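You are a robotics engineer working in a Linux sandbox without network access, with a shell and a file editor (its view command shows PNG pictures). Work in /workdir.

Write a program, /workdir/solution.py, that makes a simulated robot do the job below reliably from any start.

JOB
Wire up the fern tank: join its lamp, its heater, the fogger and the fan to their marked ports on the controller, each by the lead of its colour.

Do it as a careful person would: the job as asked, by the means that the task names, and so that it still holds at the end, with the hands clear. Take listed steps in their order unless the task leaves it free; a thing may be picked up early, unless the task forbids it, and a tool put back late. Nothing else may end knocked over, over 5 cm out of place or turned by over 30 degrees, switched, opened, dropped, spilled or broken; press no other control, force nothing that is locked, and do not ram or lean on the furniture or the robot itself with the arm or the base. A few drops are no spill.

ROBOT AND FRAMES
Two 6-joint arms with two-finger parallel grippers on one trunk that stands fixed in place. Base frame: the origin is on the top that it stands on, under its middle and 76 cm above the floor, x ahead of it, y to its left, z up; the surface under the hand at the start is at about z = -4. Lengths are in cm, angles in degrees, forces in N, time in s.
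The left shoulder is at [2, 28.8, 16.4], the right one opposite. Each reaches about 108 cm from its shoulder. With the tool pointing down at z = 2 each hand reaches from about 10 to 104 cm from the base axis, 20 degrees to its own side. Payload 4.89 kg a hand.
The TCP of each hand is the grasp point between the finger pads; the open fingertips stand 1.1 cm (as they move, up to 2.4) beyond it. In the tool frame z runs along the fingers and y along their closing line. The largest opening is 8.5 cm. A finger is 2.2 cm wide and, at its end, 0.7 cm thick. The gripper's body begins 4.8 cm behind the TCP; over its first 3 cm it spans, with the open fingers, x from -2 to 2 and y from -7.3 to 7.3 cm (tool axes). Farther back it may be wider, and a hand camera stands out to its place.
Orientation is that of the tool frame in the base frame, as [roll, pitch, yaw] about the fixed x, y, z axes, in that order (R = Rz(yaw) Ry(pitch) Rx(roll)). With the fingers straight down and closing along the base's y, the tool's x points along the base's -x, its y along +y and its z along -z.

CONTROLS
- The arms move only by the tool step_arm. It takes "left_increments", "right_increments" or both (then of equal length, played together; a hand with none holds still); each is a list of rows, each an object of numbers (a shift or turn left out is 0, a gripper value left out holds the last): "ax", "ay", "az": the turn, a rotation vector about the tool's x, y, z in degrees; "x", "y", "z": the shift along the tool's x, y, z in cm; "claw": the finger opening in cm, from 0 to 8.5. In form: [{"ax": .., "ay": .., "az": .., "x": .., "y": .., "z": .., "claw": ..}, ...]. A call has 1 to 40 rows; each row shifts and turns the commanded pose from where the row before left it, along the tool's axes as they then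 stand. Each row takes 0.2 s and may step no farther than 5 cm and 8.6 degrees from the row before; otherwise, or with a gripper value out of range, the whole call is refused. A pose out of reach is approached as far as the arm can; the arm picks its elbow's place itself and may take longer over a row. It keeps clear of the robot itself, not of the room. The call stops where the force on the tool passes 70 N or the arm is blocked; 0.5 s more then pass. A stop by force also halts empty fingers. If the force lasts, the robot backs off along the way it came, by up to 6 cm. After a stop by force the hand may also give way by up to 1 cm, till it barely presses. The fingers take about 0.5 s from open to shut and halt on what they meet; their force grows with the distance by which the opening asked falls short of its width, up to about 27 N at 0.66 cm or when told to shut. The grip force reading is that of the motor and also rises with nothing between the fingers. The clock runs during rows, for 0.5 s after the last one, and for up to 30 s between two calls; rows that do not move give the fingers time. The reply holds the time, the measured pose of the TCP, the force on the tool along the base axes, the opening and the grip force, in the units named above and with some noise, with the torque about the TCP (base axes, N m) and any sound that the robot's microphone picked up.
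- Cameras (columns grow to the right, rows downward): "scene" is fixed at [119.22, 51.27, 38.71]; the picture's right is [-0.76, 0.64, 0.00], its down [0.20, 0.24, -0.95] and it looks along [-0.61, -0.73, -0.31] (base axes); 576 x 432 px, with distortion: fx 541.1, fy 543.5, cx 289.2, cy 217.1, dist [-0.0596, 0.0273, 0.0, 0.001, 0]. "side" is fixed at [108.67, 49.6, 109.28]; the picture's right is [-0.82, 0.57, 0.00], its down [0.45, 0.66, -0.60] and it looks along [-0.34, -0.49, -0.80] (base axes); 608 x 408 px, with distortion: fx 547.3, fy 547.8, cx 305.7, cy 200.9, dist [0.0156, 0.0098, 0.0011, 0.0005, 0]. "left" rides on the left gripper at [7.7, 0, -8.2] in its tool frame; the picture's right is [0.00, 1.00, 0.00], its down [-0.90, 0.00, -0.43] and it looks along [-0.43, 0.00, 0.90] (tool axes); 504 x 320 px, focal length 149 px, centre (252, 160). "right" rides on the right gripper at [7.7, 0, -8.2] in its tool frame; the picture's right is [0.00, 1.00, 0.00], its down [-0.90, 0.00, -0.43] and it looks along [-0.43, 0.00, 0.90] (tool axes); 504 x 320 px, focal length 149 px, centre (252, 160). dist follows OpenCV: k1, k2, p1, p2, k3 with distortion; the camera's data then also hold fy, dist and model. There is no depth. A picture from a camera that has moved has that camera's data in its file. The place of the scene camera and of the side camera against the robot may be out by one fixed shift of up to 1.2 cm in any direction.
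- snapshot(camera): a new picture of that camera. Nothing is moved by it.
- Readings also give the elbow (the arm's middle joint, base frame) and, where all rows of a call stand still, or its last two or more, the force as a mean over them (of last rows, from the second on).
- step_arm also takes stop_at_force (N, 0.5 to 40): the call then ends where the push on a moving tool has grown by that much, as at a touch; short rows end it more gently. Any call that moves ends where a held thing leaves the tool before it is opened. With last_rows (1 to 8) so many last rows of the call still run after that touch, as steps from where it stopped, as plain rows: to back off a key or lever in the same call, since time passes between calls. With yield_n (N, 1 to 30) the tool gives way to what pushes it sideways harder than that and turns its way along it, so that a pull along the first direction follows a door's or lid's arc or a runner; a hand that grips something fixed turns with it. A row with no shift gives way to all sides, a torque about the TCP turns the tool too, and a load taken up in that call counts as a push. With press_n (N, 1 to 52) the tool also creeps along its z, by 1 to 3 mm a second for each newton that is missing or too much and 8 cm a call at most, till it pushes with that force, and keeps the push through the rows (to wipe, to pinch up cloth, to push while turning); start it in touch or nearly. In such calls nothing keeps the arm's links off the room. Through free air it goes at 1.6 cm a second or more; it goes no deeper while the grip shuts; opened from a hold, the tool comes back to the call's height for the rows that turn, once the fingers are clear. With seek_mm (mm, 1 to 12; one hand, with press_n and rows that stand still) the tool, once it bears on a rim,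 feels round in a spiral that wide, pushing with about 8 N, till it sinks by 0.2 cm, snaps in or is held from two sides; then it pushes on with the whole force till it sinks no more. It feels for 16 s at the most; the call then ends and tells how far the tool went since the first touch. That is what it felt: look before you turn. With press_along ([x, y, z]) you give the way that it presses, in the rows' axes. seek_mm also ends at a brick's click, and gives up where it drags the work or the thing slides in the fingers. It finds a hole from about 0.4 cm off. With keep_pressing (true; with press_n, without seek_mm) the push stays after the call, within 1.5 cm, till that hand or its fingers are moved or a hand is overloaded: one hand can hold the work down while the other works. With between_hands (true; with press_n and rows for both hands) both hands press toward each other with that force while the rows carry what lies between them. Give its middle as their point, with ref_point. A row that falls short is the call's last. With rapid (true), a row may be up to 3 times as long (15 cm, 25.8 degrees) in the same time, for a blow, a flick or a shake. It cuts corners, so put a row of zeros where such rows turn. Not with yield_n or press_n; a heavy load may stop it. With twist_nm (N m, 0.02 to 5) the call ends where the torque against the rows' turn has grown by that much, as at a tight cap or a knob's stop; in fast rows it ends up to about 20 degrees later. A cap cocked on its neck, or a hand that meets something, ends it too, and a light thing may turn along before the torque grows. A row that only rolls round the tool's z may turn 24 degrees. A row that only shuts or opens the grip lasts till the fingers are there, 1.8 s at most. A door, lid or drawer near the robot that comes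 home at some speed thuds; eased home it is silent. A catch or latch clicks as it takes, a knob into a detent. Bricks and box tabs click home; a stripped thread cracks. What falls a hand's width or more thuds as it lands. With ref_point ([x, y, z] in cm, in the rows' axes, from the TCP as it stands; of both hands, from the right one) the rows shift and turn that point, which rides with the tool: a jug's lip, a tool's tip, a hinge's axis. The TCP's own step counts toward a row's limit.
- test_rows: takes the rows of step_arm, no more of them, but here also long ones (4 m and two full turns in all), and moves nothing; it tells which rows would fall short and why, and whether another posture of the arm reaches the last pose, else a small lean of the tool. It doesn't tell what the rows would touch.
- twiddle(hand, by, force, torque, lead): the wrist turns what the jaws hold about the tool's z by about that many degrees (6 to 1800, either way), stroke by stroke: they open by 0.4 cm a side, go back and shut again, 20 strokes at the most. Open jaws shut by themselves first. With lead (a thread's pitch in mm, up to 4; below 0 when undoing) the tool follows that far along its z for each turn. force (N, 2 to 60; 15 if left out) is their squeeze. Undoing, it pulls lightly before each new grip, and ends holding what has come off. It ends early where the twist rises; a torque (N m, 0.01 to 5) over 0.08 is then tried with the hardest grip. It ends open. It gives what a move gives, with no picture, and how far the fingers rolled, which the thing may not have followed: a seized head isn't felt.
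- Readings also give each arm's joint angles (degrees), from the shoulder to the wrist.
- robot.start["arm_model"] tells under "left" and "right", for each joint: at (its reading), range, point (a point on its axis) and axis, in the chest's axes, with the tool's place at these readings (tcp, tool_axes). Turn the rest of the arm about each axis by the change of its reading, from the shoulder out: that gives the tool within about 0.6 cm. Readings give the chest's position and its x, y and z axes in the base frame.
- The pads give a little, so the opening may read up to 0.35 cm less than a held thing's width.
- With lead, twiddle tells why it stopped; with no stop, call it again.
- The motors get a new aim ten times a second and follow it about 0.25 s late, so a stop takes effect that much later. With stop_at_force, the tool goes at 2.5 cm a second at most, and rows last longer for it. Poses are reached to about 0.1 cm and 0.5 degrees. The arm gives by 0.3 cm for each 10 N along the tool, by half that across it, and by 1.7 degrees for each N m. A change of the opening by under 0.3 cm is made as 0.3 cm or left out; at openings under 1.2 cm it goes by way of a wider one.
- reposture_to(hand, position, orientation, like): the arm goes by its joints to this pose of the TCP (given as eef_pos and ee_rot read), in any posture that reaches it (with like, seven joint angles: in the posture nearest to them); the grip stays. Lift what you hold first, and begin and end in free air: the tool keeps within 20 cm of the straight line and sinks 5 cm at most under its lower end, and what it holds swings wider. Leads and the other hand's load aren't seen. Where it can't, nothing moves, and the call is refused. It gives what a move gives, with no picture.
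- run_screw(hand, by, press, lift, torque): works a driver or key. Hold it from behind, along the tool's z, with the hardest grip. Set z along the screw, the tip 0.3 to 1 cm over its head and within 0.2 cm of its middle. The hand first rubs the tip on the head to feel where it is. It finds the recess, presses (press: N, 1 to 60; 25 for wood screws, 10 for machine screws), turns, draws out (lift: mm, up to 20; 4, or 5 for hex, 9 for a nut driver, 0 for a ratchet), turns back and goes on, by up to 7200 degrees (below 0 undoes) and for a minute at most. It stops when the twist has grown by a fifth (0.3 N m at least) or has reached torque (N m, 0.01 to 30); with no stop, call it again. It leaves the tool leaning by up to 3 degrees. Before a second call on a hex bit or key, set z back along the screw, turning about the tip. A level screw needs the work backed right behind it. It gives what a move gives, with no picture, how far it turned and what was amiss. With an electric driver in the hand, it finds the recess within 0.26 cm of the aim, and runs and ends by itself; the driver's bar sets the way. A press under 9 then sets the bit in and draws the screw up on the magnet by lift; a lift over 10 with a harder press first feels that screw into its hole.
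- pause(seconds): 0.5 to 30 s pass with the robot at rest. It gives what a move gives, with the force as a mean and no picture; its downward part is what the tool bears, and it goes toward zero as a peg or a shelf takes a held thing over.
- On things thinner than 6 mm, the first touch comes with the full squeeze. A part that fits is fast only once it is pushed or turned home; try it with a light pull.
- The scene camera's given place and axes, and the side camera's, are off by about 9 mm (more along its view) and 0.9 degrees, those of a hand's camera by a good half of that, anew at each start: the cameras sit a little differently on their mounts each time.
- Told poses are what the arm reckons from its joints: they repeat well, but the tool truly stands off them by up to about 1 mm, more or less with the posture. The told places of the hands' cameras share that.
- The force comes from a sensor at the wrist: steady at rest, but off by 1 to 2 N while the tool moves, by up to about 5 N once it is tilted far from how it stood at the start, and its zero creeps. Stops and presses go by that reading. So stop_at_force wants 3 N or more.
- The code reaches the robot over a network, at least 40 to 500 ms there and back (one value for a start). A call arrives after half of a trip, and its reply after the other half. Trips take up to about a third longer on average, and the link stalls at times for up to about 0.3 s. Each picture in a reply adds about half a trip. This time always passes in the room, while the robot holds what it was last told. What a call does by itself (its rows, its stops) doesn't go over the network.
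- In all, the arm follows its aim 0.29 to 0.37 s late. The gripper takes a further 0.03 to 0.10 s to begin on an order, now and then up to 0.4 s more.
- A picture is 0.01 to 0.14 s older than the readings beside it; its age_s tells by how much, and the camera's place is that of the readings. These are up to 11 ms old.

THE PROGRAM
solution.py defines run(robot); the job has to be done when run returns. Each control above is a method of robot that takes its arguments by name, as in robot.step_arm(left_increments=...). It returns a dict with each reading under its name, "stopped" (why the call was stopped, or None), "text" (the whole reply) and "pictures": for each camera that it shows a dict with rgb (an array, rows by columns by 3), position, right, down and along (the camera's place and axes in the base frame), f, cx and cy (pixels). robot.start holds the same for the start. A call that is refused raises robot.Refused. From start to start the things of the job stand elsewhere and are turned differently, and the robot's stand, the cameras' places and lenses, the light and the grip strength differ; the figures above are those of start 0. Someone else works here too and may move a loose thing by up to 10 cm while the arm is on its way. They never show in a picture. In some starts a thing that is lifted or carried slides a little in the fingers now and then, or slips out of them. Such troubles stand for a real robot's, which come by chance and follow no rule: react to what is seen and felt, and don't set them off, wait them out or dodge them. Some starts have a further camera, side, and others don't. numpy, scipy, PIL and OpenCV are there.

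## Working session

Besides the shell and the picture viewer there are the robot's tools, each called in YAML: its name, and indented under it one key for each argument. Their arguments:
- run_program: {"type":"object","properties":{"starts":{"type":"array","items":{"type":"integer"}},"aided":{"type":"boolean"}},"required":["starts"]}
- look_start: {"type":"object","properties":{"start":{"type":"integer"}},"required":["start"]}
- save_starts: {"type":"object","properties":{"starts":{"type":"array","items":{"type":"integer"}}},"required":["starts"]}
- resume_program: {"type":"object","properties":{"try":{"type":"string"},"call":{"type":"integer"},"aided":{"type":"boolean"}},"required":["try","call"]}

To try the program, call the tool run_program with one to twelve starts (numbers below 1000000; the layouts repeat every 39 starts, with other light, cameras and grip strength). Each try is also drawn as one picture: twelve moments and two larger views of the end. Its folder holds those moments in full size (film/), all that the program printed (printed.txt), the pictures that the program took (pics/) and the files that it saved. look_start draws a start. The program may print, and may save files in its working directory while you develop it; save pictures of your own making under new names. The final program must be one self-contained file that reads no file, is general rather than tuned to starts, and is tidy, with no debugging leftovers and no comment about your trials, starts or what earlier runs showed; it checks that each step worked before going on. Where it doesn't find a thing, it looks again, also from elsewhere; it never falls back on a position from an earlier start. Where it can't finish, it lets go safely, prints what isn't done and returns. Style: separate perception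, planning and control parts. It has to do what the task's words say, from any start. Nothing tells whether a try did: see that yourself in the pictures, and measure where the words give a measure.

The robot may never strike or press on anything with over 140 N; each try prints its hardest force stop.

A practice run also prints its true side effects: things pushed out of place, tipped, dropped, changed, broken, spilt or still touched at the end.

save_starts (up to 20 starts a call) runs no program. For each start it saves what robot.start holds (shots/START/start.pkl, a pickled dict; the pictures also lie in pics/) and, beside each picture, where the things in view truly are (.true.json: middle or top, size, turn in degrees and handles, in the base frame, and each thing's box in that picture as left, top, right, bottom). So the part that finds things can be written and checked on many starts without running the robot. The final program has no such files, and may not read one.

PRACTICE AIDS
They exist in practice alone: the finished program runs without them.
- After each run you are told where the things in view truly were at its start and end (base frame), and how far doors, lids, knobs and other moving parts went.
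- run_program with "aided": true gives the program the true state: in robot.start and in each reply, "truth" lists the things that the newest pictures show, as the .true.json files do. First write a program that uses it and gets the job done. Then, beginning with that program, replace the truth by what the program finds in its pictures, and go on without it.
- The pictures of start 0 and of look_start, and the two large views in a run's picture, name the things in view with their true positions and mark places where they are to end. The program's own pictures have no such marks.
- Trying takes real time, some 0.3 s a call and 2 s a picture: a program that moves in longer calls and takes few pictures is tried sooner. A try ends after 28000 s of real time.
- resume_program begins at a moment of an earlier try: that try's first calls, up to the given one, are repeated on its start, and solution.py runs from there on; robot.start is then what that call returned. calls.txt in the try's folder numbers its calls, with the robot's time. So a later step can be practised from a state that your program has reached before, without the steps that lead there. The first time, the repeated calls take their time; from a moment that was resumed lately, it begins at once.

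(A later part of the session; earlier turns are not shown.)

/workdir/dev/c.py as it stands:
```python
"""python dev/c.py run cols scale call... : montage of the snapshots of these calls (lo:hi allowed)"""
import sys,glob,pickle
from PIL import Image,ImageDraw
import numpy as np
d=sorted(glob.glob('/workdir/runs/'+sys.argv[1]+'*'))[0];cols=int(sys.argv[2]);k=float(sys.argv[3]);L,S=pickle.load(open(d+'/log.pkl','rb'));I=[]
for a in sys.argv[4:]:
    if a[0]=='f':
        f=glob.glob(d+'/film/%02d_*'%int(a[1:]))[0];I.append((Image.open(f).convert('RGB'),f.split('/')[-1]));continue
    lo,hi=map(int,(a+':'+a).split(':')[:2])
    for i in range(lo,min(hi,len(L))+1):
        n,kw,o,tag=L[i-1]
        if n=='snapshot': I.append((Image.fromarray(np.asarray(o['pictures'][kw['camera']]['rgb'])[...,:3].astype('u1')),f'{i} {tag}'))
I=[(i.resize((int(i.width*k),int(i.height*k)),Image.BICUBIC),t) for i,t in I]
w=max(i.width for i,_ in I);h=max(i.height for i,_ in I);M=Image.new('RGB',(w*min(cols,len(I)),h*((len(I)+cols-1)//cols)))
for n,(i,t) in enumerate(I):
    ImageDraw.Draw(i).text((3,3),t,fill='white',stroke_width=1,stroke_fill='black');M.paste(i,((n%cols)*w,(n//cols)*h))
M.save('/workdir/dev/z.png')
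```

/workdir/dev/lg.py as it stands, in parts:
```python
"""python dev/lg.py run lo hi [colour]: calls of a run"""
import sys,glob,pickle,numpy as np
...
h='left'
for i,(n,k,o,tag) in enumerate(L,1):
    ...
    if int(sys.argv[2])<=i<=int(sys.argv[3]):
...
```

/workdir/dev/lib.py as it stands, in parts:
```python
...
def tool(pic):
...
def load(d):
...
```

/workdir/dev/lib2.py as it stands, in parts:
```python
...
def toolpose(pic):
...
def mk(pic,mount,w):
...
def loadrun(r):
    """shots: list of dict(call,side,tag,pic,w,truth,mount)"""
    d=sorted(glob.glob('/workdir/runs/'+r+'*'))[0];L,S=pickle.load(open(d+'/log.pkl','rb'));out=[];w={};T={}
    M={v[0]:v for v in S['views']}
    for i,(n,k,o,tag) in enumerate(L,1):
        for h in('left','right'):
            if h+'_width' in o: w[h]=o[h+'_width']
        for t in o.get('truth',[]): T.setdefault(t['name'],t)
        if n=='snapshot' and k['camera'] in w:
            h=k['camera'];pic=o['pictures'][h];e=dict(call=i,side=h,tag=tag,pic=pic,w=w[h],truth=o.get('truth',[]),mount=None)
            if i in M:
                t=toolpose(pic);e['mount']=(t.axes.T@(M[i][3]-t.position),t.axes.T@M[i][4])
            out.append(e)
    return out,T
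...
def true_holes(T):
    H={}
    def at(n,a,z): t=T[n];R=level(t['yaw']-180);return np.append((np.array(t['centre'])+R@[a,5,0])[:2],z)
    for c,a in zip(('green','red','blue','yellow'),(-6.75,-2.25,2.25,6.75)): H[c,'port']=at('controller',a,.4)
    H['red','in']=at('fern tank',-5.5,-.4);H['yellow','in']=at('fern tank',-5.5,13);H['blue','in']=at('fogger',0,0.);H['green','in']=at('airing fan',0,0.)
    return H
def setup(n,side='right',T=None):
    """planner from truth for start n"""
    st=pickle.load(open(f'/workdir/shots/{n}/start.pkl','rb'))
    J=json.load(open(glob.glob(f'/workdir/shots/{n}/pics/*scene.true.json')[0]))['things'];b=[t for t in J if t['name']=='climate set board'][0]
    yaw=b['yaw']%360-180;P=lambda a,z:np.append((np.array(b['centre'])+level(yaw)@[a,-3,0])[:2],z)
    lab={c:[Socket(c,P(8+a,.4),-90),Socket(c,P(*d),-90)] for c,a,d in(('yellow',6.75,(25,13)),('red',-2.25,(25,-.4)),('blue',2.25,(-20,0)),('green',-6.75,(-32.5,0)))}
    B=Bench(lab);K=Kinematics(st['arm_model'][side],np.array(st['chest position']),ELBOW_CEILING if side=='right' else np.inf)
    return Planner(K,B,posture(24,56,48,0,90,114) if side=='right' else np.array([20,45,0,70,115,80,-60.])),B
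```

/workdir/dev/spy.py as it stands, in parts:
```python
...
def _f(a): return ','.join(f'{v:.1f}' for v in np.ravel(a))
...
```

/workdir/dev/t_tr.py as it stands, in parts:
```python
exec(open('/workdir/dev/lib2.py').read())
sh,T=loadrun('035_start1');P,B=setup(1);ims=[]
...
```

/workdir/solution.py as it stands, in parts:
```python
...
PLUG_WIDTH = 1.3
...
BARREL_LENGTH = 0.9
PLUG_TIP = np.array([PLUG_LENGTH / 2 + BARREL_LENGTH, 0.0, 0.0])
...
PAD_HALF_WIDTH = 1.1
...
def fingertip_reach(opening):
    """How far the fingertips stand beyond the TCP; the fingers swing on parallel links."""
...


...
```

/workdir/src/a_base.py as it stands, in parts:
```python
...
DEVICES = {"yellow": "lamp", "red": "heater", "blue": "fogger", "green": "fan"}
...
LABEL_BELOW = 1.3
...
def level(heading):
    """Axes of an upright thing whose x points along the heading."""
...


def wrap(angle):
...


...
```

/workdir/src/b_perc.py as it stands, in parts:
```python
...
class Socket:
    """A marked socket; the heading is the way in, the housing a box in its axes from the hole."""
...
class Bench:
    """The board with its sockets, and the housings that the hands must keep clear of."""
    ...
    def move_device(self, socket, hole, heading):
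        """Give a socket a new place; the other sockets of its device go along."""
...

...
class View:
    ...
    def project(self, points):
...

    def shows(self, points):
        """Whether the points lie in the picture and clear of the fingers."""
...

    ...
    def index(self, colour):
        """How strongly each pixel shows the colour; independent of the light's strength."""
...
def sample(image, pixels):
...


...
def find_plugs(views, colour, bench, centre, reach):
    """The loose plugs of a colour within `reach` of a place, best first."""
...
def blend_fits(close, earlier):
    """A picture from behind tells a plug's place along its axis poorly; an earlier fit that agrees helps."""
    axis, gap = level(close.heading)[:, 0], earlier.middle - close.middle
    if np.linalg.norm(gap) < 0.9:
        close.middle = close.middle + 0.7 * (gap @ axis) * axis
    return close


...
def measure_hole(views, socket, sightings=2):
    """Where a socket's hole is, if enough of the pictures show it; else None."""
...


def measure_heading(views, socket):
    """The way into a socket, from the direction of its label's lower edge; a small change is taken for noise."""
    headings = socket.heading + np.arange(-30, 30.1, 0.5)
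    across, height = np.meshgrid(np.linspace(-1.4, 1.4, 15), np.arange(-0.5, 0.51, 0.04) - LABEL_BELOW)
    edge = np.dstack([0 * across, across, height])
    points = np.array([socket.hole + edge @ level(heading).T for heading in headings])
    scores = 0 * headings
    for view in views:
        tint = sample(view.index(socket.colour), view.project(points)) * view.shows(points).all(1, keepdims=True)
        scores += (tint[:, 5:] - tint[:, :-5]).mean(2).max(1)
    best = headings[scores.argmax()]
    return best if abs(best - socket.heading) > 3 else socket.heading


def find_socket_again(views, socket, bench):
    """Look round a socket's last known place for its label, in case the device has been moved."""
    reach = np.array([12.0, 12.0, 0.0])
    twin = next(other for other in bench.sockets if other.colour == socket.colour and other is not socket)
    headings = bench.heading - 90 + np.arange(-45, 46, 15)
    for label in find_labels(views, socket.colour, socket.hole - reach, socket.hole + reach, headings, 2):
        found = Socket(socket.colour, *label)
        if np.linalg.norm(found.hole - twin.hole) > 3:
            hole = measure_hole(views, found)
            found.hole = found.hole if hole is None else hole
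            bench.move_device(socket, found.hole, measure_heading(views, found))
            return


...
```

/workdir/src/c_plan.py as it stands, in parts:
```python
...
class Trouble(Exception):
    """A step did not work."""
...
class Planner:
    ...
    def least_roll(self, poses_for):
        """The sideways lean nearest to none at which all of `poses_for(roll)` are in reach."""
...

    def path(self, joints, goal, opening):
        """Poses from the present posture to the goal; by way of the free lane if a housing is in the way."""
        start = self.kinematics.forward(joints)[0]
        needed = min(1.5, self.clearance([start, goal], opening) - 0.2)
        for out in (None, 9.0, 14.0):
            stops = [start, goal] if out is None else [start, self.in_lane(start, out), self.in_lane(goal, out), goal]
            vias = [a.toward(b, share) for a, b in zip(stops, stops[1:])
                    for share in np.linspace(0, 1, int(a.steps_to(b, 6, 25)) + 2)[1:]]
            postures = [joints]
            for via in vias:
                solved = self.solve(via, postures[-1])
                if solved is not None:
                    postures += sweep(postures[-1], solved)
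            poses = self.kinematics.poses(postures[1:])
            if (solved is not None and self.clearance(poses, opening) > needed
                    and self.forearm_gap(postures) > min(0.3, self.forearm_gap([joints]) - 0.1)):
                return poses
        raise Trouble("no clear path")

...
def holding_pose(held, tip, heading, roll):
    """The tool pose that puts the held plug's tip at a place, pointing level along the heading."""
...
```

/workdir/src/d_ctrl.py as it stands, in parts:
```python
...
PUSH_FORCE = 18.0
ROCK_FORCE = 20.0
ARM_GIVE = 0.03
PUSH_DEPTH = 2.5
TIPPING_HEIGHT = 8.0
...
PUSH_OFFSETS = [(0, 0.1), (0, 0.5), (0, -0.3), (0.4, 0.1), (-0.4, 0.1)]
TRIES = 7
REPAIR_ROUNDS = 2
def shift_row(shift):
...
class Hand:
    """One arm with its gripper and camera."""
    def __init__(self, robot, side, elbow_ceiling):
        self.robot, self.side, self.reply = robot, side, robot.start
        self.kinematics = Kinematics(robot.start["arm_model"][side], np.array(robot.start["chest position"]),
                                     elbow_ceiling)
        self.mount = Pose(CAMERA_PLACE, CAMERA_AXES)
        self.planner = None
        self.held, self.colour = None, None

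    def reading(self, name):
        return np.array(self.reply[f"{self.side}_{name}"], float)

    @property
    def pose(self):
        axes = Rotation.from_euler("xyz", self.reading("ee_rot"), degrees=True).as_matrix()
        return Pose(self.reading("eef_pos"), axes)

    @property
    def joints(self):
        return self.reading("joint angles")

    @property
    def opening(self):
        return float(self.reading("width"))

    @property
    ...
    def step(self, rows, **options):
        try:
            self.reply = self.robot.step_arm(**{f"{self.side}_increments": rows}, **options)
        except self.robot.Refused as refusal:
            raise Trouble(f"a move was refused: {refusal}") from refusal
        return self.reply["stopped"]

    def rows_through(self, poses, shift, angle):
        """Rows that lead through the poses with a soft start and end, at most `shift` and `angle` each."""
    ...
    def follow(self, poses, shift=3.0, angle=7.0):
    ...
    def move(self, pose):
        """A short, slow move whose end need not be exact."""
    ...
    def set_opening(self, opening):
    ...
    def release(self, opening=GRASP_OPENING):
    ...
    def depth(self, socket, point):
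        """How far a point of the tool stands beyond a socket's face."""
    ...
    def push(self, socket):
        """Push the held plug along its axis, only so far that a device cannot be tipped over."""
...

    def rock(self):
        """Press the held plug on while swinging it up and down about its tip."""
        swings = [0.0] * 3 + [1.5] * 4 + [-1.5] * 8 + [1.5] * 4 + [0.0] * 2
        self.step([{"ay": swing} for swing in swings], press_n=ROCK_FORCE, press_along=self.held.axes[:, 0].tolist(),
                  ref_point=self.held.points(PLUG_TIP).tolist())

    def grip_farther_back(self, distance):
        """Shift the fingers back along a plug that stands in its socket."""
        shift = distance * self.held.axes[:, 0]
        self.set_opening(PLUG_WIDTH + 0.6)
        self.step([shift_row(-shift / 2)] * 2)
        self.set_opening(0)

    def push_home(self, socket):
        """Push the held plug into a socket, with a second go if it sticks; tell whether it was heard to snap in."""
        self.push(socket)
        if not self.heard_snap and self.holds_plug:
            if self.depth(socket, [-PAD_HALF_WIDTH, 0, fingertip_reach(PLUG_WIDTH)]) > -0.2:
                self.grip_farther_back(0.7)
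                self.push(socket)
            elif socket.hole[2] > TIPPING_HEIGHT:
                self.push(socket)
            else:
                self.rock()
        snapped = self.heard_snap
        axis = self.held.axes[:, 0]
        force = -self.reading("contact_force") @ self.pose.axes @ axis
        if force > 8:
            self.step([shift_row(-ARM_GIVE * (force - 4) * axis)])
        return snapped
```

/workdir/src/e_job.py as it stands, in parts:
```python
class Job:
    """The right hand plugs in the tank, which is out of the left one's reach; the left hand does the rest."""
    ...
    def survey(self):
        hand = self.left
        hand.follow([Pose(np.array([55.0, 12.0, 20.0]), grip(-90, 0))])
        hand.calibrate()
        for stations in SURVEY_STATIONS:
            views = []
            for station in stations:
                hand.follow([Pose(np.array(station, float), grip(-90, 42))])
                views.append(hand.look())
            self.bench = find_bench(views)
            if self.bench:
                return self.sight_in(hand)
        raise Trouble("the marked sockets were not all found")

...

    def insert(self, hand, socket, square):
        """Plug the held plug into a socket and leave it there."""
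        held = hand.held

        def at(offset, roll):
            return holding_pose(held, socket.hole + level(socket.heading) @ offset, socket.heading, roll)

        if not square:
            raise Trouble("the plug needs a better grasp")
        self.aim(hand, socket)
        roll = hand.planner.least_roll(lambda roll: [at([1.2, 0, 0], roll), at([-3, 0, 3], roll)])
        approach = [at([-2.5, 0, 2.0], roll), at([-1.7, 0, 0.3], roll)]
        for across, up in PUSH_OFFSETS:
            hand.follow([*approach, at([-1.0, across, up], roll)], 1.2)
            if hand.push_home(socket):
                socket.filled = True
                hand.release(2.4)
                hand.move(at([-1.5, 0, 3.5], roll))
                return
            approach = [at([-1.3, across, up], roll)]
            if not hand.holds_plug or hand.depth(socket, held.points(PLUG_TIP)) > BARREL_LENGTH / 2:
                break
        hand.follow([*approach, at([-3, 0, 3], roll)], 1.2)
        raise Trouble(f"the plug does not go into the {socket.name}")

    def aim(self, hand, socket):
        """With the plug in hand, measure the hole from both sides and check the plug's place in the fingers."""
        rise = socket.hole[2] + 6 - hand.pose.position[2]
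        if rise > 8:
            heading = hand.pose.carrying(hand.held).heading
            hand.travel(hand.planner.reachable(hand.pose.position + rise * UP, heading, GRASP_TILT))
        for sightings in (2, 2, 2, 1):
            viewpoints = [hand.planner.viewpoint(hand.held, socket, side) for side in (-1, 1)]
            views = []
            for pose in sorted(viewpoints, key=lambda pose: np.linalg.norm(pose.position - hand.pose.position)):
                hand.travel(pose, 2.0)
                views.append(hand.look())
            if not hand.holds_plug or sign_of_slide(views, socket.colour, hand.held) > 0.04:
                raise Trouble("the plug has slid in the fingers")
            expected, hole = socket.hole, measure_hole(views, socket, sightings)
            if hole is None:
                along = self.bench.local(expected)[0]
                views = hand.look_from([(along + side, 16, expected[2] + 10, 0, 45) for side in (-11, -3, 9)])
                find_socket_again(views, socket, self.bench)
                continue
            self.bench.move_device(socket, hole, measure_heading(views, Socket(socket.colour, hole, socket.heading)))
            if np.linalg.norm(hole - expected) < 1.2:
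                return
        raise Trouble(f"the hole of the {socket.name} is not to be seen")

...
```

```bash
cd /workdir; sed -n '/^#27/,/^#30/p' runs/040_start28/notes.txt | cut -c1-120;  python dev/lg.py 040_start28 278 298 green | cut -c1-220; python dev/c.py 040_start28 4 0.8 76:82 280:290
```

```text
#274 515s in fogger ('-1.4,0.1,0.0', 90)
#278 520s found green -44.7,13.5 -148 sc 0.85 ('-0.1,0.0,0.1', 90)
#285 533s held True -0.1,-0.0,2.5 1.32 -0.1,0.0,0.0,0.9
SLID #294 insert -0.1,-0.0,-0.2,8.6
#302 565s laid -45.0,6.9,0.3
278 snap ([28.2, -5.0, -2.3], 90)
279 pick 11 {} 523.4 [29.34, -4.42, 4.28] [179.8, 30.0, 27.0] [1.3, 0.0, -1.0] [-0.04, 0.2, -0.04] 2.4    ([28.2, -5.0, -2.3], 90)
280 pick 1 {} 525.1 [29.34, -4.42, 4.27] [179.9, 29.9, 27.0] [0.9, 0.0, -0.8] [-0.03, 0.13, -0.03] 2.79    ([28.2, -5.0, -2.3], 90)
281 snap ([28.2, -5.0, -2.3], 90)
282 pick 5 {} 527.5 [29.31, -4.37, 0.67] [-179.9, 30.0, 28.5] [1.0, 0.0, -0.1] [-0.01, 0.12, -0.04] 2.79    ([28.2, -5.0, -2.3], 90)
283 pick 6 {'stop_at_force': 5.0} 529.6 [29.33, -4.37, -0.23] [-179.9, 30.0, 28.5] [1.1, 0.2, -0.4] [-0.03, 0.14, -0.03] 2.79    ([28.2, -5.0, -2.3], 90)
284 pick 1 {} 530.9 [29.37, -4.47, -0.23] [-179.9, 30.0, 28.5] [1.0, 0.3, -0.3] [-0.05, 0.11, -0.01] 1.32    ([28.2, -5.1, -2.3], 91)
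285 pick 5 {} 532.8 [29.18, -4.39, 4.22] [179.9, 29.9, 28.0] [0.8, 0.3, -0.4] [-0.04, 0.09, -0.03] 1.32    ([28.1, -5.0, 2.1], 91)
286 aim 11 {} 536.0 [27.88, -11.95, 5.67] [179.8, 30.1, 85.8] [0.3, 0.2, -0.5] [-0.06, 0.03, -0.07] 1.28    ([27.8, -13.2, 3.6], 91)
287 snap ([27.8, -13.2, 3.6], 91)
288 aim 7 {} 538.6 [36.26, -12.63, 5.63] [179.8, 30.1, 85.8] [-0.1, -0.7, -0.9] [-0.01, -0.01, -0.05] 1.28    ([36.2, -13.9, 3.5], 91)
289 snap ([36.2, -13.9, 3.5], 91)
290 insert 9 {} 541.7 [31.26, -14.7, 2.29] [-179.8, 29.9, 92.9] [0.1, -0.3, -0.6] [-0.01, 0.0, -0.05] 1.28    ([31.3, -16.0, 0.2], 91)
291 insert 17 {'stop_at_force': 18.0} 545.1 [31.37, -16.33, 2.12] [-179.9, 29.1, 93.0] [2.7, -2.1, -3.4] [-0.05, -0.03, -0.02] 1.32   stopped in row 13 (left hand): the force on the tool changed by as much as was asked; 
292 insert 21 {'press_n': 20.0, 'ref_point': [-2.0538853018811314, 0.0, 3.6339385613151087]} 550.2 [31.44, -16.64, 2.17] [-179.7, 28.6, 93.0] [0.1, 16.5, -1.3] [0.33, -0.08, -0.04] 1.32    ([31.5, -17.8, 0.0], 89)
293 insert 1 {} 551.3 [31.44, -16.62, 2.14] [-179.6, 29.2, 93.1] [2.3, 4.0, -3.7] [0.24, -0.04, -0.06] 1.32    ([31.5, -17.8, 0.0], 90)
294 insert 7 {} 553.6 [31.16, -12.78, 5.21] [179.8, 30.4, 92.6] [-0.3, -2.4, -7.0] [0.21, -0.05, -0.07] 1.32    ([31.2, -14.0, 2.9], 81)
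295 lay_down 7 {} 555.9 [34.84, -5.03, 6.99] [-179.9, 15.4, 92.7] [-0.6, -2.6, -5.2] [0.08, 0.05, -0.09] 1.32    ([34.9, -5.7, 4.5], 65)
296 snap ([34.9, -5.7, 4.5], 65)
297 lay_down 5 {} 558.1 [31.87, -7.63, 7.2] [179.6, 14.6, 93.2] [2.9, 5.0, 0.5] [0.1, -0.08, 0.14] 1.32 snap   ([31.9, -8.2, 4.7], 65)
298 snap ([31.9, -8.2, 4.7], 65)
```

View /workdir/dev/z.png

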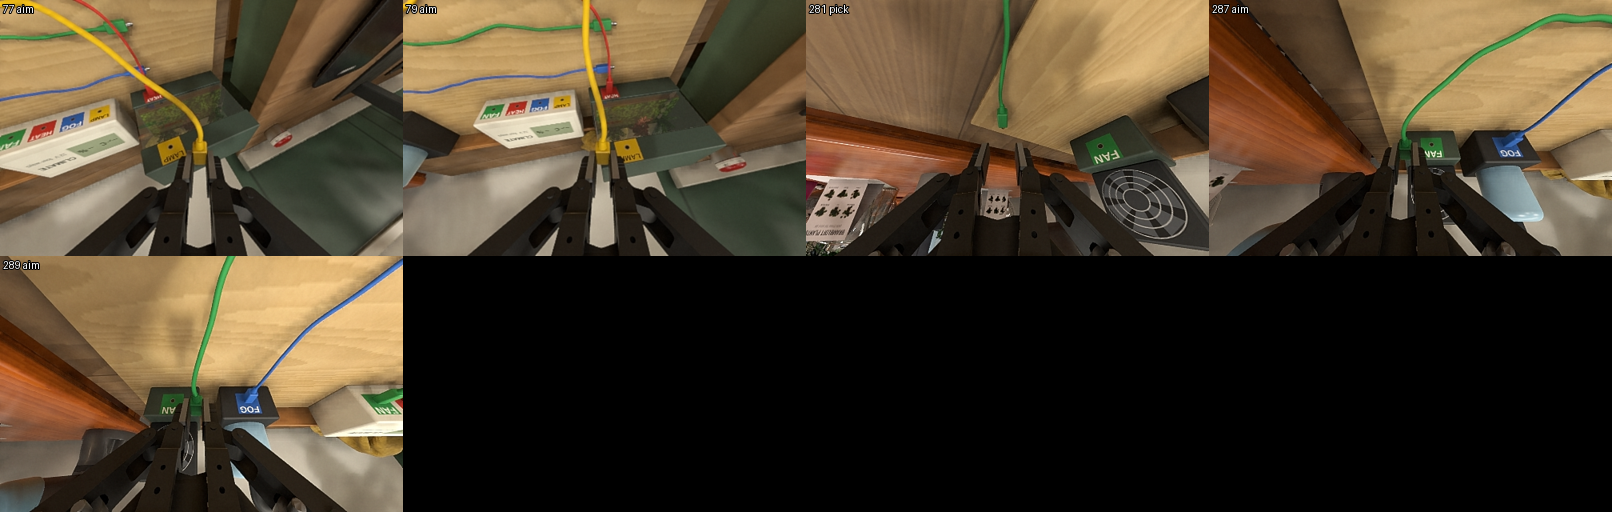

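```bash
cd /workdir; python - <<'EOF'
import pickle
L,S=pickle.load(open('runs/040_start28/log.pkl','rb'))
for i in (81,82,83,291): 
    o=L[i-1][2];print(i,{k:v for k,v in o.items() if k not in('pictures','truth','text') and not k.startswith(('left_','right_','chest'))})
EOF
cat > dev/t_head.py <<'EOF'
exec(open('/workdir/dev/lib2.py').read())
import os
def raw(views,s):
    headings = s.heading + np.arange(-30, 30.1, 0.5)
    across, height = np.meshgrid(np.linspace(-1.4, 1.4, 15), np.arange(-0.5, 0.51, 0.04) - LABEL_BELOW)
    edge = np.dstack([0 * across, across, height])
    points = np.array([s.hole + edge @ level(h).T for h in headings]);sc=0*headings
    for v in views:
        t = sample(v.index(s.colour), v.project(points)) * v.shows(points).all(1, keepdims=True)
        sc += (t[:, 5:] - t[:, :-5]).mean(2).max(1)
    return headings[sc.argmax()]-s.heading
E={};B=[]
for d in sorted(glob.glob('runs/02[47]*')+glob.glob('runs/03[078]*')+glob.glob('runs/040*')):
    sh,T=loadrun(d[5:]);H=true_holes(T);L,S=pickle.load(open(d+'/log.pkl','rb'))
    B.append((wrap(S['bench'][1]-T['climate set board']['yaw']+180),wrap(T['fogger']['yaw']-T['climate set board']['yaw']),wrap(T['airing fan']['yaw']-T['climate set board']['yaw'])))
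    sight=[mk(s['pic'],[x for x in sh if x['side']=='left' and x['tag']=='find'][0]['mount'],s['w']) for s in sh if s['tag']=='sight_in' and s['side']=='left']
    aims=[s for s in sh if s['tag']=='aim']
    for (c,k),h in H.items():
        n='controller' if k=='port' else {'red':'fern tank','yellow':'fern tank','blue':'fogger','green':'airing fan'}[c]
        s=Socket(c,h,T[n]['yaw']-270)
        V=[mk(x['pic'],x['mount'],x['w']) for x in aims if np.linalg.norm(toolpose(x['pic']).position-h-[0,5,5.5])<5.5]
        pairs=[V[i:i+2] for i in range(len(V)-1)]
        pairs=[p for p in pairs if abs((p[0].tool.position[0]+p[1].tool.position[0])/2-h[0])<1.3 and abs(p[0].tool.position[0]-p[1].tool.position[0])>5]
        if pairs:
            m=measure_hole(pairs[0],s)
            if m is not None: s.hole=m;E.setdefault((c,k),[]).append(raw(pairs[0],s))
for k,v in E.items(): print(k,len(v),np.round(np.mean(v),1),np.round(np.std(v),1),min(v),max(v))
B=np.array(B);print('bench err',B[:,0].mean(),B[:,0].std(),B[:,0].min(),B[:,0].max());print('fogger',B[:,1],'fan',B[:,2])
EOF
python dev/t_head.py
```

```text
81 {'stopped': None, 't': 155.5, "right joints allow a turn about the tool's z of": [60.0, -280.0]}
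82 {'stopped': None, 't': 158.2, "right joints allow a turn about the tool's z of": [60.0, -280.0]}
83 {'stopped': None, 't': 159.6, "right joints allow a turn about the tool's z of": [60.0, -280.0]}
291 {'stopped': "stopped in row 13 (left hand): the force on the tool changed by as much as was asked; the commanded pose now lies on the row's line, as far along as the tool got", 't': 545.1, "left joints allow a turn about the tool's z of": [140.0, -210.0], 'stopped in row 13 (left hand)': "the force on the tool changed by as much as was asked; the commanded pose now lies on the row's line, as far along as the tool got"}Traceback (most recent call last):
  File "/workdir/dev/t_head.py", line 16, in <module>
    sight=[mk(s['pic'],[x for x in sh if x['side']=='left' and x['tag']=='find'][0]['mount'],s['w']) for s in sh if s['tag']=='sight_in' and s['side']=='left']
                       ~~~~~~~~~~~~~~~~~~~~~~~~~~~~~~~~~~~~~~~~~~~~~~~~~~~~~~~~~^^^
IndexError: list index out of range
```

```bash
cd /workdir; sed -i '/^    sight=/d' dev/t_head.py; python dev/t_head.py;  python - <<'EOF'
import pickle
L,S=pickle.load(open('runs/040_start28/log.pkl','rb'))
for i in (82,): print(L[i-1][1],L[i-1][2]['text'][:900])
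EOF
```

```text
('green', 'port') 17 -0.1 0.6 -1.5 1.0
('red', 'port') 17 -0.1 1.1 -2.0 1.5
('blue', 'port') 17 -0.4 1.0 -2.0 1.0
('yellow', 'port') 17 0.1 0.7 -1.0 1.5
('red', 'in') 8 0.0 0.8 -1.5 1.0
('blue', 'in') 17 0.7 0.9 -0.5 3.0
('green', 'in') 17 0.8 1.9 -1.5 7.0
('yellow', 'in') 4 1.6 1.2 0.0 3.5
bench err -0.06534970494930867 0.5796268064118906 -1.2163436799801275 1.08824209958766
fogger [ 0.  0.  0.  0.  0.  0.  0.  0.  0.  0. -3.  0. -2. -2.  0. -2. -2. -3.  0. -4.  0. -3.  0. -2.  0.  0. -1.  0.  0.] fan [0. 0. 0. 0. 0. 0. 0. 0. 0. 0. 0. 0. 0. 0. 0. 0. 0. 0. 0. 0. 0. 0. 0. 0. 0. 0. 0. 0. 0.]
{'right_increments': [{'claw': 1.9}]} t: 158.2
left_eef_pos: [45.25, 55.06, 28.17]
left_ee_rot: [179.9, -0.1, 179.7]
left_contact_force: [0.7, 0.2, -0.1]
left_mean force: [0.48, -0.02, -0.08]
left_torque: [-0.02, 0.08, -0.01]
left_width: 2.0
left_finger_force: 0.0
left_joint angles: [-37.3, -13.1, 0.0, 111.1, 97.9, 90.1, -37.6]
left_elbow: [-1.31, 35.59, 57.79]
right_eef_pos: [88.68, -19.89, 15.46]
right_ee_rot: [163.2, 27.1, 78.2]
right_contact_force: [1.1, 0.1, 0.6]
right_mean force: [0.97, 0.24, 0.47]
right_torque: [-0.03, 0.12, -0.1]
right_width: 1.91
right_finger_force: 0.0
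right_joint angles: [14.4, 55.7, 0.0, 41.6, 101.8, 121.2, 110.9]
right_elbow: [39.8, -32.59, 40.31]
right joints allow a turn about the tool's z of: [60.0, -280.0]
chest position: [0.0, -0.01, 16.39]
chest axes: [[1.0, 0.0, 0.0], [0.0, 1.0, 0.0], [0.0, 0.0, 1.0]]
```

```bash
cd /workdir; cat > dev/t_along.py <<'EOF'
exec(open('/workdir/dev/lib2.py').read())
from multiprocessing import Pool
def one(d):
    sh,T=loadrun(d[5:]);L,S=pickle.load(open(d+'/log.pkl','rb'));H=true_holes(T);out=[]
    B=Bench({c:[Socket(c,H[c,k],-90) for k in('port','in')] for c in DEVICES})
    for i,s in enumerate(sh):
        if s['tag']=='pick' and sh[i-1]['tag']=='find' and sh[i-2]['tag']=='find':
            tp=toolpose(s['pic']);P=[t for t in s['truth'] if 'barrel plug' in t['name']]
            if not P: continue
            t=min(P,key=lambda t:np.linalg.norm(t['centre']-tp.points([0,0,2.4])+[0,0,4.5]));c=t['name'].split()[0];m=np.array(t['centre'])
            V=[mk(x['pic'],x['mount'],x['w']) for x in sh[i-2:i+1]]
            a=find_plugs(V[:2],c,B,m,4);b=find_plugs(V[2:],c,B,m,4)
            if a and b: R=level(a[0].heading);out.append((d[5:],s['call'],c,s['side'],t['tilt'],((a[0].middle-m)@R)[:2],((b[0].middle-m)@R)[:2],wrap(b[0].heading-a[0].heading),a[0].score,b[0].score))
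    return out
with Pool(4) as p: O=sum(p.map(one,sorted(glob.glob('runs/02[478]*')+glob.glob('runs/03[05678]*')+glob.glob('runs/040*'))),[])
pickle.dump(O,open('dev/along.pkl','wb'))
for c in DEVICES:
    A=np.array([[*o[5],*o[6],o[7]] for o in O if o[2]==c and abs(o[4]-90)<4]);print(c,len(A),'mean',A.mean(0),'sd',A.std(0),'max',np.abs(A).max(0))
for o in O:
    if max(abs(o[5]).max(),abs(o[6]).max())>.55: print(*o[:7],'%.0f %.2f %.2f'%o[7:])
EOF
nproc; time python dev/t_along.py
```

```text
2
yellow 129 mean [ 0.01 -0.05  0.03 -0.01  0.46] sd [0.11 0.12 0.24 0.09 3.96] max [ 0.27  0.52  1.01  0.23 15.62]
red 91 mean [-0.   -0.04 -0.03 -0.02  0.13] sd [0.09 0.08 0.14 0.06 0.99] max [0.25 0.29 0.52 0.22 4.42]
blue 124 mean [-0.03 -0.02 -0.1  -0.01 -0.59] sd [0.1  0.11 0.12 0.08 1.4 ] max [ 0.34  0.34  0.51  0.23 11.62]
green 134 mean [-0.03 -0.03 -0.11 -0.02 -1.5 ] sd [ 0.16  0.1   0.12  0.08 14.42] max [  1.5    0.31   0.51   0.22 167.26]
028_start7 66 yellow right 90 [ 0.15 -0.1 ] [ 0.55 -0.03] 3 0.63 0.67
028_start7 470 green left 90 [1.5  0.04] [-0.09 -0.05] -167 0.52 0.68
030_start7 66 yellow right 90 [ 0.12 -0.18] [ 0.73 -0.06] 0 0.63 0.58
035_start1 365 yellow right 69 [0.39 0.27] [0.56 0.41] -10 0.58 0.66
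036_start1 129 yellow right 75 [0.21 0.2 ] [0.39 0.58] -7 0.63 0.68
036_start3 94 yellow left 90 [-0.18 -0.23] [-0.56 -0.16] 0 0.66 0.56
040_start28 70 yellow right 90 [ 0.07 -0.02] [1.01 0.06] 6 0.65 0.58
040_start28 368 green left 96 [-4.12  1.3 ] [ 4.63 -0.26] -101 0.46 0.53
real	0m18.459s
user	0m34.488s
sys	0m1.633s
```

```bash
cd /workdir; python - <<'EOF'
def sub(f,a,b):
    f='src/'+f;s=open(f).read();assert s.count(a)==1,(f,a,s.count(a));open(f,'w').write(s.replace(a,b))
def cut(f,a,z,b):
    f='src/'+f;s=open(f).read();i=s.index(a);j=s.index(z,i) if z else len(s);open(f,'w').write(s[:i]+b+s[j:])
sub('b_perc.py','''    axis, gap = level(close.heading)[:, 0], earlier.middle - close.middle
    if np.linalg.norm(gap) < 0.9:
        close.middle = close.middle + 0.7 * (gap @ axis) * axis
''','''    axes = level(close.heading)
    along, across, _ = (earlier.middle - close.middle) @ axes
    if abs(along) < 1.6 and abs(across) < 0.8 and abs(wrap(close.heading - earlier.heading)) < 25:
        close.middle = close.middle + 0.85 * along * axes[:, 0]
''')
sub('b_perc.py','''def measure_heading(views, socket):
    """The way into a socket, from the direction of its label's lower edge; a small change is taken for noise."""''','''def measure_heading(views, socket, noise):
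    """The way into a socket, from the direction of its label's lower edge; a change within `noise` is ignored."""''')
sub('b_perc.py','abs(best - socket.heading) > 3 else','abs(best - socket.heading) > noise else')
sub('b_perc.py','measure_heading(views, found))','measure_heading(views, found, 0))')
sub('e_job.py','''        for sightings in (2, 2, 2, 1):''','''        for sightings, noise in ((2, 12), (2, 3), (2, 3), (1, 3)):''')
sub('e_job.py','''            self.bench.move_device(socket, hole, measure_heading(views, Socket(socket.colour, hole, socket.heading)))
''','''            heading = measure_heading(views, Socket(socket.colour, hole, socket.heading), noise)
            self.bench.move_device(socket, hole, heading)
''')
cut('e_job.py','    def insert(','    def aim(','''    def insert(self, hand, socket, square):
        """Plug the held plug into a socket and leave it there; a plug that sticks half way is left too."""
        if not square:
            raise Trouble("the plug needs a better grasp")
        self.aim(hand, socket)
        at = hand.planner.way_in(hand.held, socket)
        approach = [at(-2.5, 0, 2.0)]
        for across, up in PUSH_OFFSETS:
            hand.follow([*approach, at(-1.7, 0, 0.3), at(-1.0, across, up)], 1.2)
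            unloaded, approach = hand.force, []
            socket.filled = hand.push_home(socket)
            entered = hand.depth(socket, hand.held.points(PLUG_TIP)) > BARREL_LENGTH / 2
            stuck = not socket.filled and not hand.draw_back([at(-1.3, across, up), at(-1.6, 0, 1.5)], unloaded)
            if stuck:
                hand.move(at(0.3, across, up))
                socket.filled = hand.push_home(socket)
            if socket.filled or stuck:
                hand.release(2.4)
                hand.move(at(-1.5, 0, 3.5))
                return
            if entered or not hand.holds_plug:
                break
        hand.follow([at(-3, 0, 3)], 1.2)
        raise Trouble(f"the plug does not go into the {socket.name}")

''')
sub('c_plan.py','''    def path(self''','''    def way_in(self, held, socket):
        """A function that gives the tool's pose for a place of the held plug's tip: into, across and up from a hole."""
        def pose(offset, roll):
            return holding_pose(held, socket.hole + level(socket.heading) @ offset, socket.heading, roll)

        least = self.least_roll(lambda roll: [pose([1.2, 0, 0], roll), pose([-3, 0, 3], roll)])
        return lambda *offset: pose(offset, least)

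    def path(self''')
sub('d_ctrl.py','''    @property
    def heard_snap(self):
        return "snap" in str(self.reply.get("heard"))

''','')
sub('d_ctrl.py','''    @property
    def opening(self):''','''    @property
    def force(self):
        return self.reading("contact_force")

    @property
    def opening(self):''')
sub('d_ctrl.py','''        self.held, self.colour = None, None
''','''        self.held, self.colour, self.latched = None, None, False
''')
sub('d_ctrl.py','''        return self.reply["stopped"]
''','''        heard = str(self.reply.get("heard"))
        if "snap" in heard or "pop" in heard:
            self.latched = heard.rfind("snap") > heard.rfind("pop")
        return self.reply["stopped"]
''')
sub('d_ctrl.py','''TRIES = 7''','''# Turns about the plug's axes, each from where the one before ended.
ROCK_SWINGS = [(0, 6, 0), (0, -12, 0), (0, 6, 6), (0, 0, -12), (0, 0, 6)]
TRIES = 7''')
sub('d_ctrl.py','''ROCK_FORCE = 20.0
''','''ROCK_FORCE = 20.0
PULL_FORCE = 8.0
''')
cut('d_ctrl.py','    def rock(',None,'''    def rock(self):
        """Press the held plug on while swinging it about its tip, one way after another, until it snaps in."""
        for swing in ROCK_SWINGS:
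            row = dict(zip(("ax", "ay", "az"), map(float, self.held.axes @ swing / 8)))
            self.step([row] * 8 + [{"x": 0.0}] * 2, press_n=ROCK_FORCE, press_along=self.held.axes[:, 0].tolist(),
                      ref_point=self.held.points(PLUG_TIP).tolist())
            if self.latched or not self.holds_plug:
                return

    def ease_off(self):
        """Take most of the push off the held plug."""
        axis = self.held.axes[:, 0]
        for _ in range(2):
            load = -self.force @ self.pose.axes @ axis
            if load > 8:
                self.step([shift_row(-ARM_GIVE * (load - 4) * axis)])

    def grip_farther_back(self, distance):
        """Shift the fingers back along a plug that stands in its socket."""
        self.set_opening(PLUG_WIDTH + 0.6)
        self.step([shift_row(-distance / 2 * self.held.axes[:, 0])] * 2)
        self.set_opening(0)

    def push_home(self, socket):
        """Push the held plug into a socket, with further goes if it sticks; tell whether it was heard to snap in."""
        self.latched = False
        self.push(socket)
        self.ease_off()
        fingers_touch = self.depth(socket, [-PAD_HALF_WIDTH, 0, fingertip_reach(PLUG_WIDTH)]) > -0.25
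        if not self.latched and self.holds_plug and fingers_touch:
            self.grip_farther_back(0.9)
            self.push(socket)
        if not self.latched and self.holds_plug:
            if socket.hole[2] > TIPPING_HEIGHT:
                self.push(socket)
            else:
                self.rock()
        self.ease_off()
        return self.latched

    def draw_back(self, poses, unloaded):
        """Draw the held plug back and up; tell whether it came free, rather than stick or bring the device along."""
        stopped = self.step(self.rows_through(poses, 0.5, 5.0), stop_at_force=PULL_FORCE)
        return not self.holds_plug or not stopped and np.linalg.norm(self.force - unloaded) < 2.5
''')
EOF
cat > dev/fault3.py <<'EOF'

_run3=run
def run(robot):
    global blend_fits
    aim=Job.aim;seen=set();sg=1 if int(abs(robot.start['left_eef_pos'][0]*100))%2 else -1
    def aim2(j,h,s):
        aim(j,h,s)
        if s.name in seen: s.heading=j.bench.heading-90
        elif s.name in YAW: s.heading+=sg*YAW[s.name];print(' FAKE YAW',s.name,sg*YAW[s.name],len(SPY.log))
        seen.add(s.name)
    Job.aim=aim2
    bf=blend_fits;led=set()
    def bf2(a,b):
        p=bf(a,b)
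        if p.colour in LEAD and p.colour not in led: led.add(p.colour);p.middle=p.middle+.98*level(p.heading)[:,0];print(f' FAKE LEAD #{len(SPY.log)}',p.colour)
        return p
    blend_fits=bf2
    db=Hand.draw_back
    def db2(h,p,u):
        r=db(h,p,u);print(' DRAW',len(SPY.log),r,_f(h.force-u));return r
    Hand.draw_back=db2
    _run3(robot)
EOF
(cat src/[a-e]_*.py dev/spy.py; echo "YAW={'fan':7,'fogger':-8,'heater':6,\"controller's heater port\":-7,\"controller's fan port\":13};LEAD=['yellow']"; cat dev/fault3.py) > solution.py; python -c "import solution"; awk 'length>120' src/*.py
```

```text
(no output)
```

run_program:
  starts: [28,10,3]
  aided: true

```text
start 28: the program ran to its end; ended at 1819 s after 943 calls; force stops 0; side effects: none; picture: runs/041_start28/film.png
truly, at the start (base frame, cm): blue lead middle [62.3, -16.6, -2.7]; blue barrel plug middle [88.3, -17.9, -2.3], turned 78.0 degrees; blue barrel plug middle [36.2, -15.4, -2.3], turned -81.0 degrees; yellow lead middle [66.5, -13.4, -2.7]; yellow barrel plug middle [92.5, -14.7, -2.3], turned 81.0 degrees; yellow barrel plug middle [40.4, -12.2, -2.3], turned -81.0 degrees; green lead middle [62.6, -9.8, -2.7]; green barrel plug middle [88.7, -11.1, -2.3], turned 85.0 degrees; green barrel plug middle [36.6, -8.6, -2.3], turned -84.0 degrees; red lead middle [66.8, -6.6, -2.7]; red barrel plug middle [92.8, -7.9, -2.3], turned 83.0 degrees; red barrel plug middle [40.7, -5.4, -2.3], turned -78.0 degrees; fogger middle [43.9, -25.0, 6.0], turned 177.0 degrees; airing fan middle [31.4, -24.4, 3.9], turned 177.0 degrees; climate set board middle [64.2, -17.9, -1.2], turned 177.0 degrees; controller middle [71.8, -26.3, 0.5], turned 177.0 degrees
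truly, at the end (base frame, cm): blue lead middle [58.3, -8.6, -1.1]; blue barrel plug middle [74.4, -20.4, 0.4], turned 152.0 degrees; blue barrel plug middle [44.2, -18.9, 0.0], turned -116.0 degrees; yellow lead middle [85.4, -5.3, -2.4]; yellow barrel plug middle [84.5, -14.9, -2.1], turned 60.0 degrees; yellow barrel plug middle [78.9, -20.6, 0.4], turned 98.0 degrees; green lead middle [49.3, -8.0, -1.5]; green barrel plug middle [65.3, -19.3, 0.3], turned -99.0 degrees; green barrel plug middle [31.7, -18.3, -0.1], turned 76.0 degrees; red lead middle [79.2, -7.4, -2.1]; red barrel plug middle [89.1, -20.7, -0.5], turned -27.0 degrees; red barrel plug middle [69.9, -20.2, 0.4], turned 90.0 degrees; fern tank middle [94.2, -27.5, 6.5], turned 177.0 degrees; dial middle [120.0, -41.0, 16.8], turned to 0.0 degrees (shut 0.0, open 355.0); kitchen timer middle [120.0, -41.0, 13.7], turned -180.0 degrees; yellow t-shirt middle [87.9, -46.0, -0.8], its own corners (two of the hem, then the upper outer ends) [[87.5, -38.1, -3.9], [88.3, -45.3, -3.9], [78.1, -50.9, -3.9], [95.6, -40.5, -3.9]], the middle of its top edge [85.7, -54.4, -3.5], 20% lying open
truly, parts that move: dial turns from 0 (shut) to 355 (open) degrees: 0 at the start, 0 to 0 on the way, 0 at the end; kitchen scale tare button slides from 0 (shut) to 2 (open) mm: -0 at the start, -0 to -0 on the way, -0 at the end
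! #424 pick  row 4 ( 
Taking the green lead again: the fingers missed the plug.
 ! #451 pick  row 4 ( 
Taking the green lead again: the fingers missed the plug.
 ! #462 pick  row 4 ( 
Taking the green lead again: the fingers missed the plug.
 ! #473 pick  row 4 ( 
Taking the green lead again: the fingers missed the plug.
 ! #484 pick  row 5 ( 
Taking the green lead again: the fingers missed the plug.
 ! #495 pick  row 4 ( 
Taking the green lead again: the fingers missed the plug.
 ! #506 pick  row 4 ( 
Taking the green lead again: the fingers missed the plug.
 ! #517 pick  row 5 ( 
Taking the green lead again: the fingers missed the plug.
Taking the yellow lead again: the plug needs a better grasp.
 ! #570 insert  row 17  
 ! #571 insert  row 8 ( 
 DRAW 572 True 0.1,-0.5,0.2
Taking the yellow lead again: the plug does not go into the lamp.
 DRAW 613 True 0.0,0.0,0.0
Taking the yellow lead again: the plug does not go into the lamp.
 DRAG #626
Taking the yellow lead again: the plug could not be taken where it lay.
 DRAG #636
Taking the yellow lead again: the plug could not be taken where it lay.
 DRAG #646
Taking the yellow lead again: the plug could not be taken where it lay.
 DRAG #656
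Taking the yellow lead again: the plug could not be taken where it lay.
 ! #668 pick  row 5 ( 
Taking the blue lead again: the fingers missed the plug.
 ! #679 pick  row 4 ( 
Taking the blue lead again: the fingers missed the plug.
 ! #690 pick  row 4 ( 
Taking the blue lead again: the fingers missed the plug.
 ! #701 pick  row 5 ( 
Taking the blue lead again: the plug needs a better grasp.
 FAKE YAW fogger -8 725
 ! #727 insert  row 13  
 ! #730 insert snap  
 FAKE YAW fan 7 748
 ! #750 insert  row 13  
 ! #752 insert snap  
No loose green plug is in sight.
 DRAG #807
Taking the yellow lead again: the plug could not be taken where it lay.
 DRAG #817
Taking the yellow lead again: the plug could not be taken where it lay.
 DRAG #827
Taking the yellow lead again: the plug could not be taken where it lay.
 DRAG #837
Taking the yellow lead again: the plug could not be taken where it lay.
Taking the yellow lead again: the plug needs a better grasp.
 DRAW 884 True -0.2,-0.3,-0.9
Taking the yellow lead again: the plug does not go into the lamp.
 ! #891 lay_down  row 7 ( 
 DRAW 921 True -0.2,-0.7,-0.2
Taking the yellow lead again: the plug does not go into the lamp.
 ! #928 lay_down  row 7 ( 
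Not done: no plug in the controller's fan port, the lamp.
end 1819.1 s 943 calls; filled 6

start 10: the program ran to its end; ended at 556 s after 331 calls; force stops 0; side effects: none; picture: runs/041_start10/film.png
truly, at the start (base frame, cm): blue lead middle [65.9, -16.9, -2.7]; blue barrel plug middle [92.0, -18.1, -2.3], turned -94.0 degrees; blue barrel plug middle [39.9, -15.8, -2.3], turned 81.0 degrees; yellow lead middle [70.1, -13.7, -2.7]; yellow barrel plug middle [96.1, -14.9, -2.3], turned -95.0 degrees; yellow barrel plug middle [44.0, -12.6, -2.3], turned 81.0 degrees; green lead middle [66.2, -10.1, -2.7]; green barrel plug middle [92.3, -11.3, -2.3], turned -96.0 degrees; green barrel plug middle [40.2, -9.0, -2.3], turned 82.0 degrees; red lead middle [70.4, -6.9, -2.7]; red barrel plug middle [96.4, -8.1, -2.3], turned -96.0 degrees; red barrel plug middle [44.3, -5.8, -2.3], turned 81.0 degrees; fogger middle [48.0, -24.9, 6.0], turned 173.0 degrees; airing fan middle [35.1, -24.8, 3.9], turned 177.0 degrees; climate set board middle [67.9, -18.2, -1.2], turned 177.0 degrees; controller middle [75.5, -26.6, 0.5], turned 177.0 degrees
truly, at the end (base frame, cm): blue lead middle [63.5, -8.1, -1.6]; blue barrel plug middle [78.0, -20.6, 0.4], turned 178.0 degrees; blue barrel plug middle [48.2, -19.2, 0.0], turned 175.0 degrees; yellow lead middle [89.7, -8.8, 3.0]; yellow barrel plug middle [92.8, -21.1, 13.4], turned -4.0 degrees; yellow barrel plug middle [82.5, -20.8, 0.4], turned 170.0 degrees; green lead middle [52.5, -8.7, -1.7]; green barrel plug middle [69.0, -20.2, 0.4], turned 105.0 degrees; green barrel plug middle [35.3, -18.8, 0.0], turned 12.0 degrees; red lead middle [82.2, -7.8, -1.8]; red barrel plug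 middle [92.8, -21.1, -0.4], turned -7.0 degrees; red barrel plug middle [73.5, -20.4, 0.4], turned 85.0 degrees; fern tank middle [98.0, -27.8, 6.5], turned 178.0 degrees; dial middle [125.0, -41.0, 16.8], turned to 0.0 degrees (shut 0.0, open 355.0); kitchen timer middle [125.0, -41.0, 13.7], turned -180.0 degrees; yellow t-shirt middle [92.9, -46.0, -0.8], its own corners (two of the hem, then the upper outer ends) [[92.5, -38.1, -3.9], [93.3, -45.3, -3.9], [83.1, -50.9, -3.9], [100.6, -40.5, -3.9]], the middle of its top edge [90.7, -54.4, -3.5], 20% lying open
truly, parts that move: dial turns from 0 (shut) to 355 (open) degrees: 0 at the start, 0 to 0 on the way, 0 at the end
 FAKE YAW heater 6 55
 ! #57 insert  row 13  
 ! #61 insert snap  
 FAKE LEAD #72 yellow
 ! #85 insert  row 18  
Taking the yellow lead again: the plug needs a better grasp.
 FAKE YAW controller's heater port -7 147
 ! #149 insert  row 14  
 ! #152 insert snap  
 FAKE YAW controller's fan port 13 190
 ! #192 insert  row 11  
 ! #199 insert  row 4 ( 
 DRAW 199 False 1.5,5.2,0.6
 ! #201 insert  row 5 ( 
 FAKE YAW fogger -8 263
 ! #265 insert  row 14  
 ! #268 insert snap  
 FAKE YAW fan 7 286
 ! #288 insert  row 13  
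 ! #292 insert snap  
All four leads are plugged in at both ends.
end 555.6 s 331 calls; filled 8

start 3: the program ran to its end; ended at 712 s after 413 calls; force stops 0; side effects: none; picture: runs/041_start3/film.png
truly, at the start (base frame, cm): blue lead middle [60.9, -17.7, -2.7]; blue barrel plug middle [87.0, -17.3, -2.3], turned 81.0 degrees; blue barrel plug middle [34.8, -18.1, -2.3], turned -78.0 degrees; yellow lead middle [64.9, -14.2, -2.7]; yellow barrel plug middle [90.9, -13.8, -2.3], turned 85.0 degrees; yellow barrel plug middle [38.8, -14.6, -2.3], turned -78.0 degrees; green lead middle [60.8, -10.9, -2.7]; green barrel plug middle [86.9, -10.5, -2.3], turned 89.0 degrees; green barrel plug middle [34.7, -11.3, -2.3], turned -80.0 degrees; red lead middle [64.7, -7.4, -2.7]; red barrel plug middle [90.8, -7.0, -2.3], turned 87.0 degrees; red barrel plug middle [38.7, -7.8, -2.3], turned -75.0 degrees; fogger middle [43.0, -27.2, 6.0], turned -179.0 degrees; airing fan middle [30.5, -27.4, 3.9], turned -179.0 degrees; climate set board middle [62.9, -18.9, -1.2], turned -179.0 degrees; controller middle [71.0, -26.7, 0.5], turned -179.0 degrees
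truly, at the end (base frame, cm): blue lead middle [56.0, -10.0, -1.4]; blue barrel plug middle [73.2, -20.7, 0.4], turned -179.0 degrees; blue barrel plug middle [42.9, -21.1, -0.1], turned -177.0 degrees; yellow lead middle [84.5, -7.8, 3.8]; yellow barrel plug middle [88.0, -20.4, 13.4], turned -6.0 degrees; yellow barrel plug middle [77.7, -20.6, 0.4], turned -179.0 degrees; green lead middle [48.2, -10.5, -1.5]; green barrel plug middle [64.3, -20.8, 0.4], turned 167.0 degrees; green barrel plug middle [30.5, -21.4, 0.0], turned 99.0 degrees; red lead middle [76.5, -7.8, -1.8]; red barrel plug middle [87.9, -20.4, -0.4], turned -5.0 degrees; red barrel plug middle [68.7, -20.8, 0.4], turned 17.0 degrees; dial middle [120.0, -41.0, 16.8], turned to 0.0 degrees (shut 0.0, open 355.0); fern tank middle [93.6, -26.8, 6.5], turned -179.0 degrees; kitchen timer middle [120.0, -41.0, 13.7], turned -180.0 degrees; yellow t-shirt middle [87.9, -46.0, -0.8], its own corners (two of the hem, then the upper outer ends) [[87.5, -38.1, -3.9], [88.3, -45.3, -3.9], [78.1, -50.9, -3.9], [95.6, -40.5, -3.9]], the middle of its top edge [85.7, -54.4, -3.5], 20% lying open
truly, parts that move: dial turns from 0 (shut) to 355 (open) degrees: 0 at the start, 0 to 0 on the way, 0 at the end
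 FAKE YAW heater -6 59
 ! #61 insert  row 13  
 ! #62 insert snap  
 FAKE LEAD #73 yellow
Taking the yellow lead again: the plug has slid in the fingers.
Taking the yellow lead again: the plug needs a better grasp.
 FAKE YAW controller's heater port 7 167
 ! #169 insert  row 12  
 ! #173 insert snap  
 FAKE YAW controller's fan port -13 211
 ! #213 insert  row 11  
 DRAW 220 True 0.1,-0.7,-0.5
 ! #222 insert  row 11  
 DRAW 230 True 0.0,-0.1,0.6
 ! #232 insert  row 11  
 DRAW 239 True 0.0,0.0,-0.7
 ! #241 insert  row 11  
 DRAW 248 True -0.9,0.6,-0.6
 ! #250 insert  row 13  
 DRAW 257 True 0.4,0.4,-0.3
Taking the green lead again: the plug does not go into the controller's fan port.
 ! #282 insert  row 10  
 ! #283 insert snap  
 ! #347 pick  row 5 ( 
Taking the blue lead again: the plug needs a better grasp.
 FAKE YAW fogger 8 371
 ! #373 insert  row 11  
 ! #378 insert snap  
 FAKE YAW fan -7 396
 ! #398 insert  row 11  
 ! #401 insert snap  
All four leads are plugged in at both ends.
end 711.6 s 413 calls; filled 8
```

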